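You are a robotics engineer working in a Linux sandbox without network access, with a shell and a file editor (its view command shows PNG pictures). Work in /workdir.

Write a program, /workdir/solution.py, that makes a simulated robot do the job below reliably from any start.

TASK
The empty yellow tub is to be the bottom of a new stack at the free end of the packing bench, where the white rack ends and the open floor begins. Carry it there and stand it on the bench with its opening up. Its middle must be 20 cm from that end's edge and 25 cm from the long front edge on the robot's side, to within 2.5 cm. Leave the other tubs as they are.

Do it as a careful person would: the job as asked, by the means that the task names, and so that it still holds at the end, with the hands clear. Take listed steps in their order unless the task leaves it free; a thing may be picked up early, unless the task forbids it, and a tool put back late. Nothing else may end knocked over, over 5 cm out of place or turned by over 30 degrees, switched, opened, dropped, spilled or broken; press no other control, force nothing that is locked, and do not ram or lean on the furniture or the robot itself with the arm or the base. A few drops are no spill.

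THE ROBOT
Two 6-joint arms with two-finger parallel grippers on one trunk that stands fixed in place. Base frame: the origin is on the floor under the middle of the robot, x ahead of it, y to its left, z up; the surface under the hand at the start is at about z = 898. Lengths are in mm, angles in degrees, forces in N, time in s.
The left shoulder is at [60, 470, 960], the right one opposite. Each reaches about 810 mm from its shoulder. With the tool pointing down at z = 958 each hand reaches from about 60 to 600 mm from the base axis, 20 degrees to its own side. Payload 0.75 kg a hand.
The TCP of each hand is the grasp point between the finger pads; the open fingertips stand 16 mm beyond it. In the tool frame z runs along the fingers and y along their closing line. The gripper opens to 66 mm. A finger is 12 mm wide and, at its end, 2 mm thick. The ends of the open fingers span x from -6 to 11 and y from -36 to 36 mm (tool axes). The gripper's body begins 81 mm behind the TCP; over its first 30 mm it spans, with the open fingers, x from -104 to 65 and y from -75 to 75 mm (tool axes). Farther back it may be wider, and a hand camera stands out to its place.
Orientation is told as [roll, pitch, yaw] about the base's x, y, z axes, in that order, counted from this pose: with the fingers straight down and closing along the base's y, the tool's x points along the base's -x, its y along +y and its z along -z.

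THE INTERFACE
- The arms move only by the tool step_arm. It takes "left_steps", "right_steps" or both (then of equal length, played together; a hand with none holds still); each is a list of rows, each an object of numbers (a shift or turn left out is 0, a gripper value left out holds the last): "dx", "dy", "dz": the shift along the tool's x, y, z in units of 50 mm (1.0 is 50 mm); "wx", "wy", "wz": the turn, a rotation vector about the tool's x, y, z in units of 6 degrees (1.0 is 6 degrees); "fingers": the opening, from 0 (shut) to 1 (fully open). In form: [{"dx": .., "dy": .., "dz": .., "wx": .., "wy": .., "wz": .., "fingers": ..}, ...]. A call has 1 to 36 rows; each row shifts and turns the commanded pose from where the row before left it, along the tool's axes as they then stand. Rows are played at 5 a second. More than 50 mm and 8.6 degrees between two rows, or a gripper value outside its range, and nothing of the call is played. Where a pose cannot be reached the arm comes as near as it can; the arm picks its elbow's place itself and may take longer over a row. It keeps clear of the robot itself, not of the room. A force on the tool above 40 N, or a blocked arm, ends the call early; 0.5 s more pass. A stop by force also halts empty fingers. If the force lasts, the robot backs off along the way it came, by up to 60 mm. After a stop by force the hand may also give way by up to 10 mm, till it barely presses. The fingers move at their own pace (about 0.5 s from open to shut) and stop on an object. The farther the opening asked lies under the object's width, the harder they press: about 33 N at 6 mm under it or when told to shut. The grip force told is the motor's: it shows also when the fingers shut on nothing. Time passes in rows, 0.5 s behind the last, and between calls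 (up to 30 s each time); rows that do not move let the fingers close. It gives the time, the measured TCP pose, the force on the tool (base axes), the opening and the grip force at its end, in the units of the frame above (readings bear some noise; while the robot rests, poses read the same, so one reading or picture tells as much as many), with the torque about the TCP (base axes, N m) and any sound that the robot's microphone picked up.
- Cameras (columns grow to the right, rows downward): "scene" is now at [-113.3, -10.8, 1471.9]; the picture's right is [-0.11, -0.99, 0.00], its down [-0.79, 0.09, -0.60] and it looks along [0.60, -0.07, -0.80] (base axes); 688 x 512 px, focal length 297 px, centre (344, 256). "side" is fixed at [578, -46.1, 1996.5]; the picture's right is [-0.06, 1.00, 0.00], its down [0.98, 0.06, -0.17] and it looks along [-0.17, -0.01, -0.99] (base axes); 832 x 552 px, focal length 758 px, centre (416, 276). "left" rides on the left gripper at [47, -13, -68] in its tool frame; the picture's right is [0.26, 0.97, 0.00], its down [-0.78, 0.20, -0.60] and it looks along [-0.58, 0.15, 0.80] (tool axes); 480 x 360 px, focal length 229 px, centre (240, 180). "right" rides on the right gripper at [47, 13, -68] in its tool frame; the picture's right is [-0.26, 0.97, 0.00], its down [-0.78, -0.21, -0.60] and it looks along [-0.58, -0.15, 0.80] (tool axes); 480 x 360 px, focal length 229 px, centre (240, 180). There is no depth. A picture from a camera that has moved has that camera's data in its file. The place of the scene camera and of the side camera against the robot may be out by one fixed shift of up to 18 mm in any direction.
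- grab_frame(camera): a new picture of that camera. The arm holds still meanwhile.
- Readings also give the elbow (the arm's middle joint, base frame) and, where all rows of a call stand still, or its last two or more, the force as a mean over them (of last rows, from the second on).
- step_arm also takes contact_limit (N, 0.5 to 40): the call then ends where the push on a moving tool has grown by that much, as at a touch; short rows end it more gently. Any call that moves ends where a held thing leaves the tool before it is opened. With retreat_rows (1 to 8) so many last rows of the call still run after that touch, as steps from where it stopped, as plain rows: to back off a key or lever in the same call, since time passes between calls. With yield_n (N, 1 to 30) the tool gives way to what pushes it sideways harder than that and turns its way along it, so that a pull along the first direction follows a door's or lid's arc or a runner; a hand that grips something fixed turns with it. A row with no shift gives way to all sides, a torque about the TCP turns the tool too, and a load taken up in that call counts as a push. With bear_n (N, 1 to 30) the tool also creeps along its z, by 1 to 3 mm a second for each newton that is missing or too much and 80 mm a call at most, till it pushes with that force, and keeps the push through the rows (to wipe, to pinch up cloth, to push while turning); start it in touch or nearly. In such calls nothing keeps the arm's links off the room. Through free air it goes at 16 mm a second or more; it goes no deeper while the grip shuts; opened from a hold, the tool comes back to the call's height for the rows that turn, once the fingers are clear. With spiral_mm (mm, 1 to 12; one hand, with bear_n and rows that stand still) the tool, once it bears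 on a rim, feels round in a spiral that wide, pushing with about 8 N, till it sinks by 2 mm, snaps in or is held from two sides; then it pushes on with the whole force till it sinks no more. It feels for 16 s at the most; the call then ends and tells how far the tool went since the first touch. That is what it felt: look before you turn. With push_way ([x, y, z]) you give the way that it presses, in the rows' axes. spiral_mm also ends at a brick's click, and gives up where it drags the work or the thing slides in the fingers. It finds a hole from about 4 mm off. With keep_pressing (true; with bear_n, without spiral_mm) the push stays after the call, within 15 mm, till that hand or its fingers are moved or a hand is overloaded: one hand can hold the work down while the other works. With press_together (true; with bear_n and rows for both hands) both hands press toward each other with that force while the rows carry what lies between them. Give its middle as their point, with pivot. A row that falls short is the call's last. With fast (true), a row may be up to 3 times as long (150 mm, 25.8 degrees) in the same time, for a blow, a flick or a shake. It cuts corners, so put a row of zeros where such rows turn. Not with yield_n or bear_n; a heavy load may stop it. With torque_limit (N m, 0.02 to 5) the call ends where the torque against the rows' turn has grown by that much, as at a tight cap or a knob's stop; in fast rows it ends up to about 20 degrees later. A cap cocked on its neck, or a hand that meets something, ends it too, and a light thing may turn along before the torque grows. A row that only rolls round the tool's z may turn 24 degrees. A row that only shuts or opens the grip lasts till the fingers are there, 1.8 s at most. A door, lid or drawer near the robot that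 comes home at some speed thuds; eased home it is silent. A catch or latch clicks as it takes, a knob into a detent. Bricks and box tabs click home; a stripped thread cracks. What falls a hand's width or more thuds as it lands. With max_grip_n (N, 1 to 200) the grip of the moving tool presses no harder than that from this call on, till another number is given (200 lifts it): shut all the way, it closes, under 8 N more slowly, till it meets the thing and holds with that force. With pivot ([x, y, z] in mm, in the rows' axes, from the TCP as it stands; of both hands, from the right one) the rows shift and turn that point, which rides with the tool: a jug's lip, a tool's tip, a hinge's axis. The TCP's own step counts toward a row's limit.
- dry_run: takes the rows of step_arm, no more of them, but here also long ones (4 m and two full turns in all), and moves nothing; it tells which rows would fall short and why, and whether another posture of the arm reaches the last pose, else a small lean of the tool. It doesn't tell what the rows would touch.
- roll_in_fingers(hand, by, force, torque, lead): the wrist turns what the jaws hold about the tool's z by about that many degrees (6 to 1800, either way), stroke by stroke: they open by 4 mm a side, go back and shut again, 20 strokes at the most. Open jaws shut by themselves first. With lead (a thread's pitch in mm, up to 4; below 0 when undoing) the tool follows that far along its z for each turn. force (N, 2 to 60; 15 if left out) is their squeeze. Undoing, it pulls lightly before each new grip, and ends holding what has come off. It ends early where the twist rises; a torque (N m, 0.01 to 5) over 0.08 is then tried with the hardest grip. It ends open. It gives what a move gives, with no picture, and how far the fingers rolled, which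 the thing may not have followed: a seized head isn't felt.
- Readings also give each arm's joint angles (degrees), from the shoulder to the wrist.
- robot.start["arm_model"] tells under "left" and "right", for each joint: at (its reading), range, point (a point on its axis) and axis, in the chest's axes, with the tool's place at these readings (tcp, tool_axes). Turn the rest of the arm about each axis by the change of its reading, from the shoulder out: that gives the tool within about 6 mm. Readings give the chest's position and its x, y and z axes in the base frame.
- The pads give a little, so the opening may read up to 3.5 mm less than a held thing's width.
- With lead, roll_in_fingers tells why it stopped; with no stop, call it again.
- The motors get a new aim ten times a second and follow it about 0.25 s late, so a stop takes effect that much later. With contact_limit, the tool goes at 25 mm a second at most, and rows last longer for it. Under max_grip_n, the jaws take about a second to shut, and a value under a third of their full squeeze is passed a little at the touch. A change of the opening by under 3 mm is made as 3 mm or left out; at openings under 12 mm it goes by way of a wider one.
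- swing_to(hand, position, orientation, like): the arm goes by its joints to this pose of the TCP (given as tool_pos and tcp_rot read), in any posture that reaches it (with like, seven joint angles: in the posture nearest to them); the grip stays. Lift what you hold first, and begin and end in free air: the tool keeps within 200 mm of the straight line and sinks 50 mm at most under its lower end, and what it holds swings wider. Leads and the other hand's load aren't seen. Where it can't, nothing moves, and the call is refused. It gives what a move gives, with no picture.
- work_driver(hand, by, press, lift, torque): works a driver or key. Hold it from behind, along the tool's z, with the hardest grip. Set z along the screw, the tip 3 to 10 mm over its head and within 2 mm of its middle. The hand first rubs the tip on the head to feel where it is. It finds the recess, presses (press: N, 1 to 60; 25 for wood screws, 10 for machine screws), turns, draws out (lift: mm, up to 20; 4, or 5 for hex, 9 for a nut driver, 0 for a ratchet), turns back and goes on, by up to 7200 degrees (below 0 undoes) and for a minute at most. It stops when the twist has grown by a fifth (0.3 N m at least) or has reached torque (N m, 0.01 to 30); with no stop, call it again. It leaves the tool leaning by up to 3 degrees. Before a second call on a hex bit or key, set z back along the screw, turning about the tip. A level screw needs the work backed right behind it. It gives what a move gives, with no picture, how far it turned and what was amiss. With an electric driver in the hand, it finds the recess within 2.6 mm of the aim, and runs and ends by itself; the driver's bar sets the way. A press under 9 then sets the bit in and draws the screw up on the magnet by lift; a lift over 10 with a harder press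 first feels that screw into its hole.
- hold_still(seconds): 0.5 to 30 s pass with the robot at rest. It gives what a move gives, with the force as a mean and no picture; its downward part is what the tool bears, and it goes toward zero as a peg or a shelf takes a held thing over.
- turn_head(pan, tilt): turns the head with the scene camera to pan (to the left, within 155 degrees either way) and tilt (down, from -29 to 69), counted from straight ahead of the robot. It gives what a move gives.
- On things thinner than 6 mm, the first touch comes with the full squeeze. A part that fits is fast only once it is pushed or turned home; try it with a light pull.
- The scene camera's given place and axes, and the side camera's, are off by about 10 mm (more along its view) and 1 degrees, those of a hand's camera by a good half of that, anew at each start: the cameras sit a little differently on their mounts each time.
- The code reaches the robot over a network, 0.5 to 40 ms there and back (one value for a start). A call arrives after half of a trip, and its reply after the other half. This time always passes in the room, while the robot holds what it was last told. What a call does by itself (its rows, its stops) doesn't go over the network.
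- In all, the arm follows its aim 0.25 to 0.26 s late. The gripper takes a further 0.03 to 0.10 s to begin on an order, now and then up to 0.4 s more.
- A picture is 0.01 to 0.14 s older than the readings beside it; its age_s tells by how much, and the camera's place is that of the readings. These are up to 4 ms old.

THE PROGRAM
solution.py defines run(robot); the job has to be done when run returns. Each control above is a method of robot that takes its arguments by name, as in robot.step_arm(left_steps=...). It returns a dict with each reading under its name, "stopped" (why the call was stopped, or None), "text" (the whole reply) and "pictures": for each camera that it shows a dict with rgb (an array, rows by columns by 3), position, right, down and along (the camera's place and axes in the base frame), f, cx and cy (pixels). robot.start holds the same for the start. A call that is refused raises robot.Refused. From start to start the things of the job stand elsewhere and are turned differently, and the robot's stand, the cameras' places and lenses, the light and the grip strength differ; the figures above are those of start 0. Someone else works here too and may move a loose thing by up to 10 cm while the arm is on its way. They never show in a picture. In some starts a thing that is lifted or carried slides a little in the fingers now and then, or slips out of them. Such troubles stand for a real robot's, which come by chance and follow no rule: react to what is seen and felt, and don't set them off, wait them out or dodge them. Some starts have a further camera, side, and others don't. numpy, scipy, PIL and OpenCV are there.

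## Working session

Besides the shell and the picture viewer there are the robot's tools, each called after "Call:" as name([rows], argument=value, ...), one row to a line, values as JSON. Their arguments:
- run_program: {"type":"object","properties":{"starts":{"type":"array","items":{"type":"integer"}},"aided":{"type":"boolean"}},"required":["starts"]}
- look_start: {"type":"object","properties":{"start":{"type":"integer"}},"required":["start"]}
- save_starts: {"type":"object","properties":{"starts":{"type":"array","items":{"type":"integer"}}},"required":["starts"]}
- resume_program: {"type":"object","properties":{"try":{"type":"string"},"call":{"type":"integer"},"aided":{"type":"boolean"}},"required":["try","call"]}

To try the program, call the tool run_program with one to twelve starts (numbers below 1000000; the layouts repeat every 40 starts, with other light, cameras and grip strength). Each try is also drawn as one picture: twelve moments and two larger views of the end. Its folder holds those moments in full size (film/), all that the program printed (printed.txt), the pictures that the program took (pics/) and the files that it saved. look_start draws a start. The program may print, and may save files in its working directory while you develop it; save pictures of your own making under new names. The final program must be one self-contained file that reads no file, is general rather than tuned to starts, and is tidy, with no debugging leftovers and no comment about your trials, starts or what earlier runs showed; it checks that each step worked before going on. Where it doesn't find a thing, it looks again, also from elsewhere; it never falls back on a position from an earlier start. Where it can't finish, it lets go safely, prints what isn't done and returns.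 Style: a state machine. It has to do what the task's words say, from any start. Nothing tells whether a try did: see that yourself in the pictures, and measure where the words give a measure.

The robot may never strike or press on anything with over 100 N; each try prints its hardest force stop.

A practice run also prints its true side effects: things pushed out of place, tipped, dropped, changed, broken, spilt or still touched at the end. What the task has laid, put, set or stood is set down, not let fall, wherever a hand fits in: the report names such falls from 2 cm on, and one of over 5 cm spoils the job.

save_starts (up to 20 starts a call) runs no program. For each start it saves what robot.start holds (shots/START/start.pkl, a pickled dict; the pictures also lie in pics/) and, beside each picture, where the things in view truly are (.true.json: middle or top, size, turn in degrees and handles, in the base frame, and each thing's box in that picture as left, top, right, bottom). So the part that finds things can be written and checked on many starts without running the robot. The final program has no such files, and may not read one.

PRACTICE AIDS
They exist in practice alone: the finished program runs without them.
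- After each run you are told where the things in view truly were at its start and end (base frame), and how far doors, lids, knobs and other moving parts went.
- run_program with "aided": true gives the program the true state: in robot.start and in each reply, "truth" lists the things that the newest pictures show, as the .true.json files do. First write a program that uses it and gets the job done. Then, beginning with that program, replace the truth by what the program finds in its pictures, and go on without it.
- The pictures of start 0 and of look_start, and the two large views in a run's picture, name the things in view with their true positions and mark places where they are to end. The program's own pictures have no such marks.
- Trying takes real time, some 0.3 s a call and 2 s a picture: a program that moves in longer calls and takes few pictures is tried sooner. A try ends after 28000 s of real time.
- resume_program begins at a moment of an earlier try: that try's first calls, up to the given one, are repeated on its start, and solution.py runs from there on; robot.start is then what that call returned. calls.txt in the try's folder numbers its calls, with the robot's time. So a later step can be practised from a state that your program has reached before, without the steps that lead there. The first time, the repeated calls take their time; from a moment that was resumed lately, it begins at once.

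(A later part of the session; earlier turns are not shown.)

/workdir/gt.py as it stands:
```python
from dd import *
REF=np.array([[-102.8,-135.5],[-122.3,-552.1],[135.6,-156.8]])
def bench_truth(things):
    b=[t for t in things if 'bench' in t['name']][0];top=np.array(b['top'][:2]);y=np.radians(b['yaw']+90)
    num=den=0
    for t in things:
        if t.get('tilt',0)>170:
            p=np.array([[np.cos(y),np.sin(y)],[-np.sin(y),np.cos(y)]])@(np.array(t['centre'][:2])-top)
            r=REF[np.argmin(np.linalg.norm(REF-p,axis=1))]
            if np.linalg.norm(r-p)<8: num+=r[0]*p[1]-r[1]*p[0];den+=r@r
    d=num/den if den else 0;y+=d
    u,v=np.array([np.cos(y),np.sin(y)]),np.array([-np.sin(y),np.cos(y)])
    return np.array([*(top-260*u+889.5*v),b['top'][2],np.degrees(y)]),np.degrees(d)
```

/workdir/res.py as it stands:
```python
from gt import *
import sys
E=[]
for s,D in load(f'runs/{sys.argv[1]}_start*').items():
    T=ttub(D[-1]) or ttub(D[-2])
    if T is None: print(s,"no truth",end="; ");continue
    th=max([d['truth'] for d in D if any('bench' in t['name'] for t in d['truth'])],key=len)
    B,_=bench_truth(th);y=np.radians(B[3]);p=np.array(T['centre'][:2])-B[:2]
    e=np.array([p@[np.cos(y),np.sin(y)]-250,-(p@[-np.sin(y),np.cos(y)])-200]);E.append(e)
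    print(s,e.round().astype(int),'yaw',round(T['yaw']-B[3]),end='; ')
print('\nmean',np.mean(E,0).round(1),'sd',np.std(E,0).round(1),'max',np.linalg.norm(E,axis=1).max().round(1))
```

```bash
cd /workdir && cp final.py solution.py; python3 res.py 027; for f in runs/027_*/log.txt; do echo $f; grep -B1 -A7 INJECT $f | sed 's/([-0-9., ]*)//' | tr '\n' '|' | sed 's/  */ /g; s/|--|/\n/g'; echo; tail -1 $f; done
```

```text
100 [-1 -4] yaw 0; 103 [-4 -6] yaw 0; 109 [-9 -7] yaw 1; 112 [0 1] yaw -1; 114 [-6 -4] yaw -1; 119 [-10   1] yaw -2; 
mean [-5.  -3.3] sd [3.6 3. ] max 11.0
runs/027_start100/log.txt
 r 40.3 [624 -395 1055] F19 op 8.0 [632 -303 988 0 8] |INJECT| r 43.7 [589 -332 1097] F28 op 0.0 [627 -279 977 -2 0] |set_down |release | r 44.8 [589 -332 1097] F15 op 46.4 [627 -279 977 -2 0] |withdraw | r 46.0 [576 -337 1118] F9 op 46.4 [627 -279 977 -2 0] |clear_view 
carry |INJECT| l 114.7 [519 101 1051] F10 op 10.5 [524 -3 978 -2 1] |set_down | l 115.8 [519 101 1051] F31 op 10.5 [525 -3 978 -2 1] | l 117.0 [520 101 1051] F29 op 10.5 [525 -4 978 -2 1] | l 118.1 [520 102 1051] F29 op 10.5 [525 -3 979 -2 1] | l 119.0 [516 104 1056] F27 op 10.5 [522 -1 985 -2 2] |release |
END None
runs/027_start103/log.txt
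 r 40.4 [474 -387 1044] F18 op 3.6 [482 -287 1011 -2 1] |INJECT| r 44.3 [470 -322 1069] F2 op 0.0 [487 -221 976 -3 0] stopped in row 12 (right hand): the held thing left the tool; the commanded pose is now the measured one ['stopped in row 12 (right hand): the held thing left the tool; the commanded pose is now the measured one']|set_down |release | r 45.4 [470 -322 1069] F1 op 46.1 [487 -221 976 -3 0] |withdraw | r 46.8 [455 -327 1094] F10 op 46.1 [487 -221 976 -3 0] |clear_view 
 l 109.0 [496 128 1047] F26 op 4.5 [502 25 1007 -3 2] |INJECT| l 111.5 [500 142 1056] F15 op 10.0 [511 28 977 -3 0] |set_down | l 112.7 [501 141 1055] F23 op 9.9 [512 27 976 -3 0] | l 113.8 [501 141 1055] F22 op 9.9 [512 27 976 -3 0] | l 114.9 [501 142 1055] F23 op 10.0 [512 27 976 -3 0] | l 116.0 [501 142 1055] F24 op 10.0 [512 27 976 -3 0] | l 117.1 [501 142 1055] F23 op 10.0 [512 27 976 -3 0] |
END None
runs/027_start109/log.txt
 r 29.4 [500 -532 1042] F20 op 4.0 [503 -437 1010 -5 3] |INJECT| r 32.8 [490 -465 1069] F17 op 0.0 [492 -405 971 0 0] |set_down |release | r 34.1 [490 -464 1070] F11 op 45.8 [492 -405 971 0 0] |withdraw | r 35.4 [474 -471 1101] F8 op 45.8 [492 -405 971 0 0] |clear_view 
 r 67.0 [501 -165 1038] F22 op 3.4 [501 -70 1007 -4 2] |INJECT| r 70.5 [491 -100 1060] F27 op 10.7 [492 -1 978 -5 5] |set_down | r 71.8 [492 -99 1047] F7 op 10.1 [494 5 972 -5 0] | r 72.9 [493 -98 1047] F23 op 10.1 [495 6 971 -5 0] | r 74.0 [493 -100 1046] F25 op 10.1 [495 5 973 -5 1] | r 75.2 [492 -101 1046] F26 op 10.1 [495 4 973 -5 1] | r 76.0 [489 -103 1046] F20 op 10.0 [491 3 974 -6 1] |
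END None
runs/027_start112/log.txt
 r 71.0 [594 -184 1038] F29 op 4.6 [609 -87 994 3 4] |INJECT| r 74.3 [527 -143 1066] F24 op 0.0 [588 -74 963 4 0] |set_down |release | r 75.5 [527 -143 1066] F21 op 45.6 [588 -74 963 4 0] |withdraw | r 77.0 [499 -153 1107] F8 op 45.6 [588 -74 963 4 0] |clear_view 
 l 148.4 [522 151 1017] F28 op 2.6 [533 59 983 2 3] |INJECT| l 151.6 [543 218 1052] F11 op 0.0 [551 107 963 0 0] |set_down |release | l 152.9 [544 218 1060] F29 op 45.6 [551 101 963 1 0] |withdraw | l 154.2 [533 226 1089] F10 op 45.6 [551 101 963 1 0] |clear_view |
END None
runs/027_start114/log.txt
 r 32.4 [518 -389 1046] F14 op 5.4 [532 -292 1005 -4 2] |INJECT| r 35.7 [502 -323 1072] F16 op 0.0 [515 -256 966 0 0] |set_down |release | r 37.7 [502 -323 1072] F3 op 45.5 [515 -256 966 0 0] |withdraw | r 39.0 [490 -327 1093] F9 op 45.5 [515 -256 966 0 0] |clear_view 
 r 83.4 [487 -112 1059] F28 op 9.2 [499 -25 984 -4 10] |INJECT| r 86.3 [470 -68 1086] F32 op 0.0 [498 5 966 -6 0] |set_down |release | r 87.4 [471 -68 1086] F32 op 45.6 [498 5 966 -6 0] |withdraw | r 88.5 [464 -70 1095] F20 op 45.6 [498 5 966 -6 0] |clear_view |
END None
runs/027_start119/log.txt
 r 41.6 [510 -304 1044] F17 op 3.1 [492 -404 1008 -6 2] |INJECT| r 43.9 [506 -289 1069] F11 op 0.0 [490 -396 975 -8 0] |set_down |release | r 45.0 [506 -289 1069] F14 op 45.5 [490 -396 975 -8 0] |withdraw | r 46.6 [495 -276 1111] F24 op 45.5 [490 -396 975 -8 0] |clear_view 
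 r 79.9 [488 -163 1036] F22 op 3.1 [500 -70 1005 -7 3] |INJECT| r 83.4 [482 -95 1058] F26 op 10.9 [502 5 989 -6 1] |set_down | r 84.5 [482 -94 1048] F6 op 10.9 [504 6 981 -6 1] | r 85.6 [483 -94 1044] F23 op 10.9 [503 6 975 -6 0] | r 86.7 [483 -96 1043] F24 op 10.9 [503 6 976 -6 1] | r 87.8 [482 -96 1043] F22 op 10.9 [503 5 976 -6 1] | r 88.8 [480 -98 1043] F22 op 10.9 [501 3 977 -6 1] |
END None
```

```bash
cd /workdir && cmp solution.py runs/026_start38/solution.py && cmp solution.py runs/025_start20/solution.py && echo "solution.py is the version tried unaided"; sed -n 17,44p runs/026_start38/calls.txt | tr '\n' '|'; tail -12 solution.py
```

```text
solution.py is the version tried unaided
17 19.1 s grab_frame|18 20.4 s step_arm|19 22.5 s step_arm|20 23.6 s step_arm|21 25.1 s step_arm|22 26.3 s step_arm|23 26.3 s grab_frame|24 28.1 s step_arm|25 29.7 s step_arm|26 30.8 s step_arm|27 31.7 s step_arm|28 32.8 s step_arm|29 34.2 s step_arm|30 35.7 s step_arm|31 36.8 s step_arm|32 37.9 s step_arm|33 39.1 s step_arm|34 40.2 s step_arm|35 41.3 s step_arm|36 42.2 s step_arm|37 43.4 s step_arm|38 45.5 s step_arm|39 46.6 s step_arm|40 49.0 s step_arm|41 50.5 s step_arm|42 50.5 s grab_frame|43 51.1 s grab_frame|44 53.9 s step_arm|            print("The hand could not be taken off the tub.")
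        print(f"Not done: the yellow tub is not known to stand at its place, because {self.problem}.")


def run(robot):
    job = Job(robot)
    state = job.begin
    while state:
        try:
            state = state()
        except robot.Refused as refusal:
            state = job.after_refusal(refusal)
```

View /workdir/runs/026_start38/film.png

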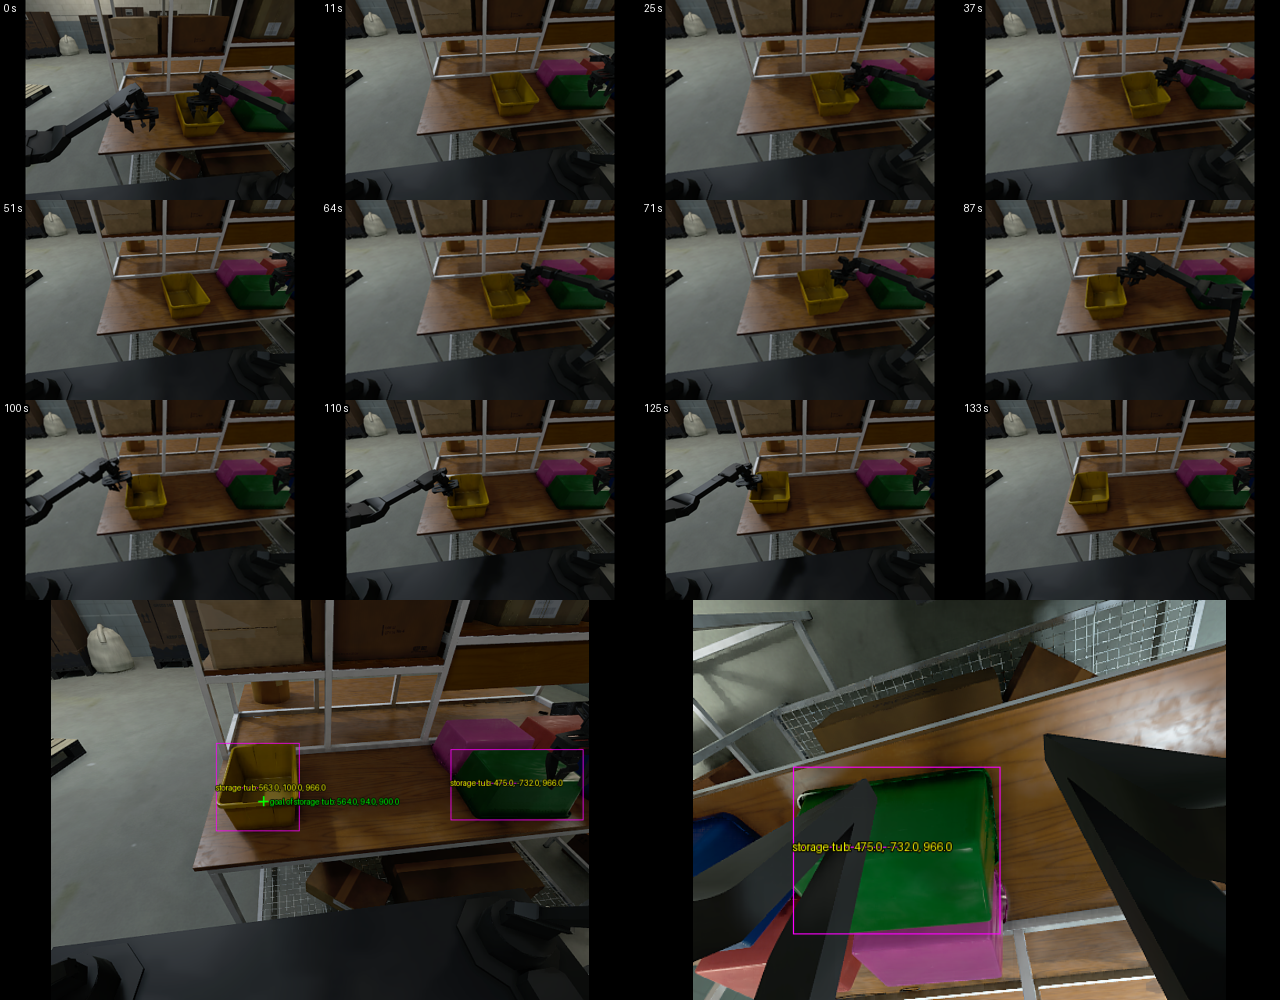

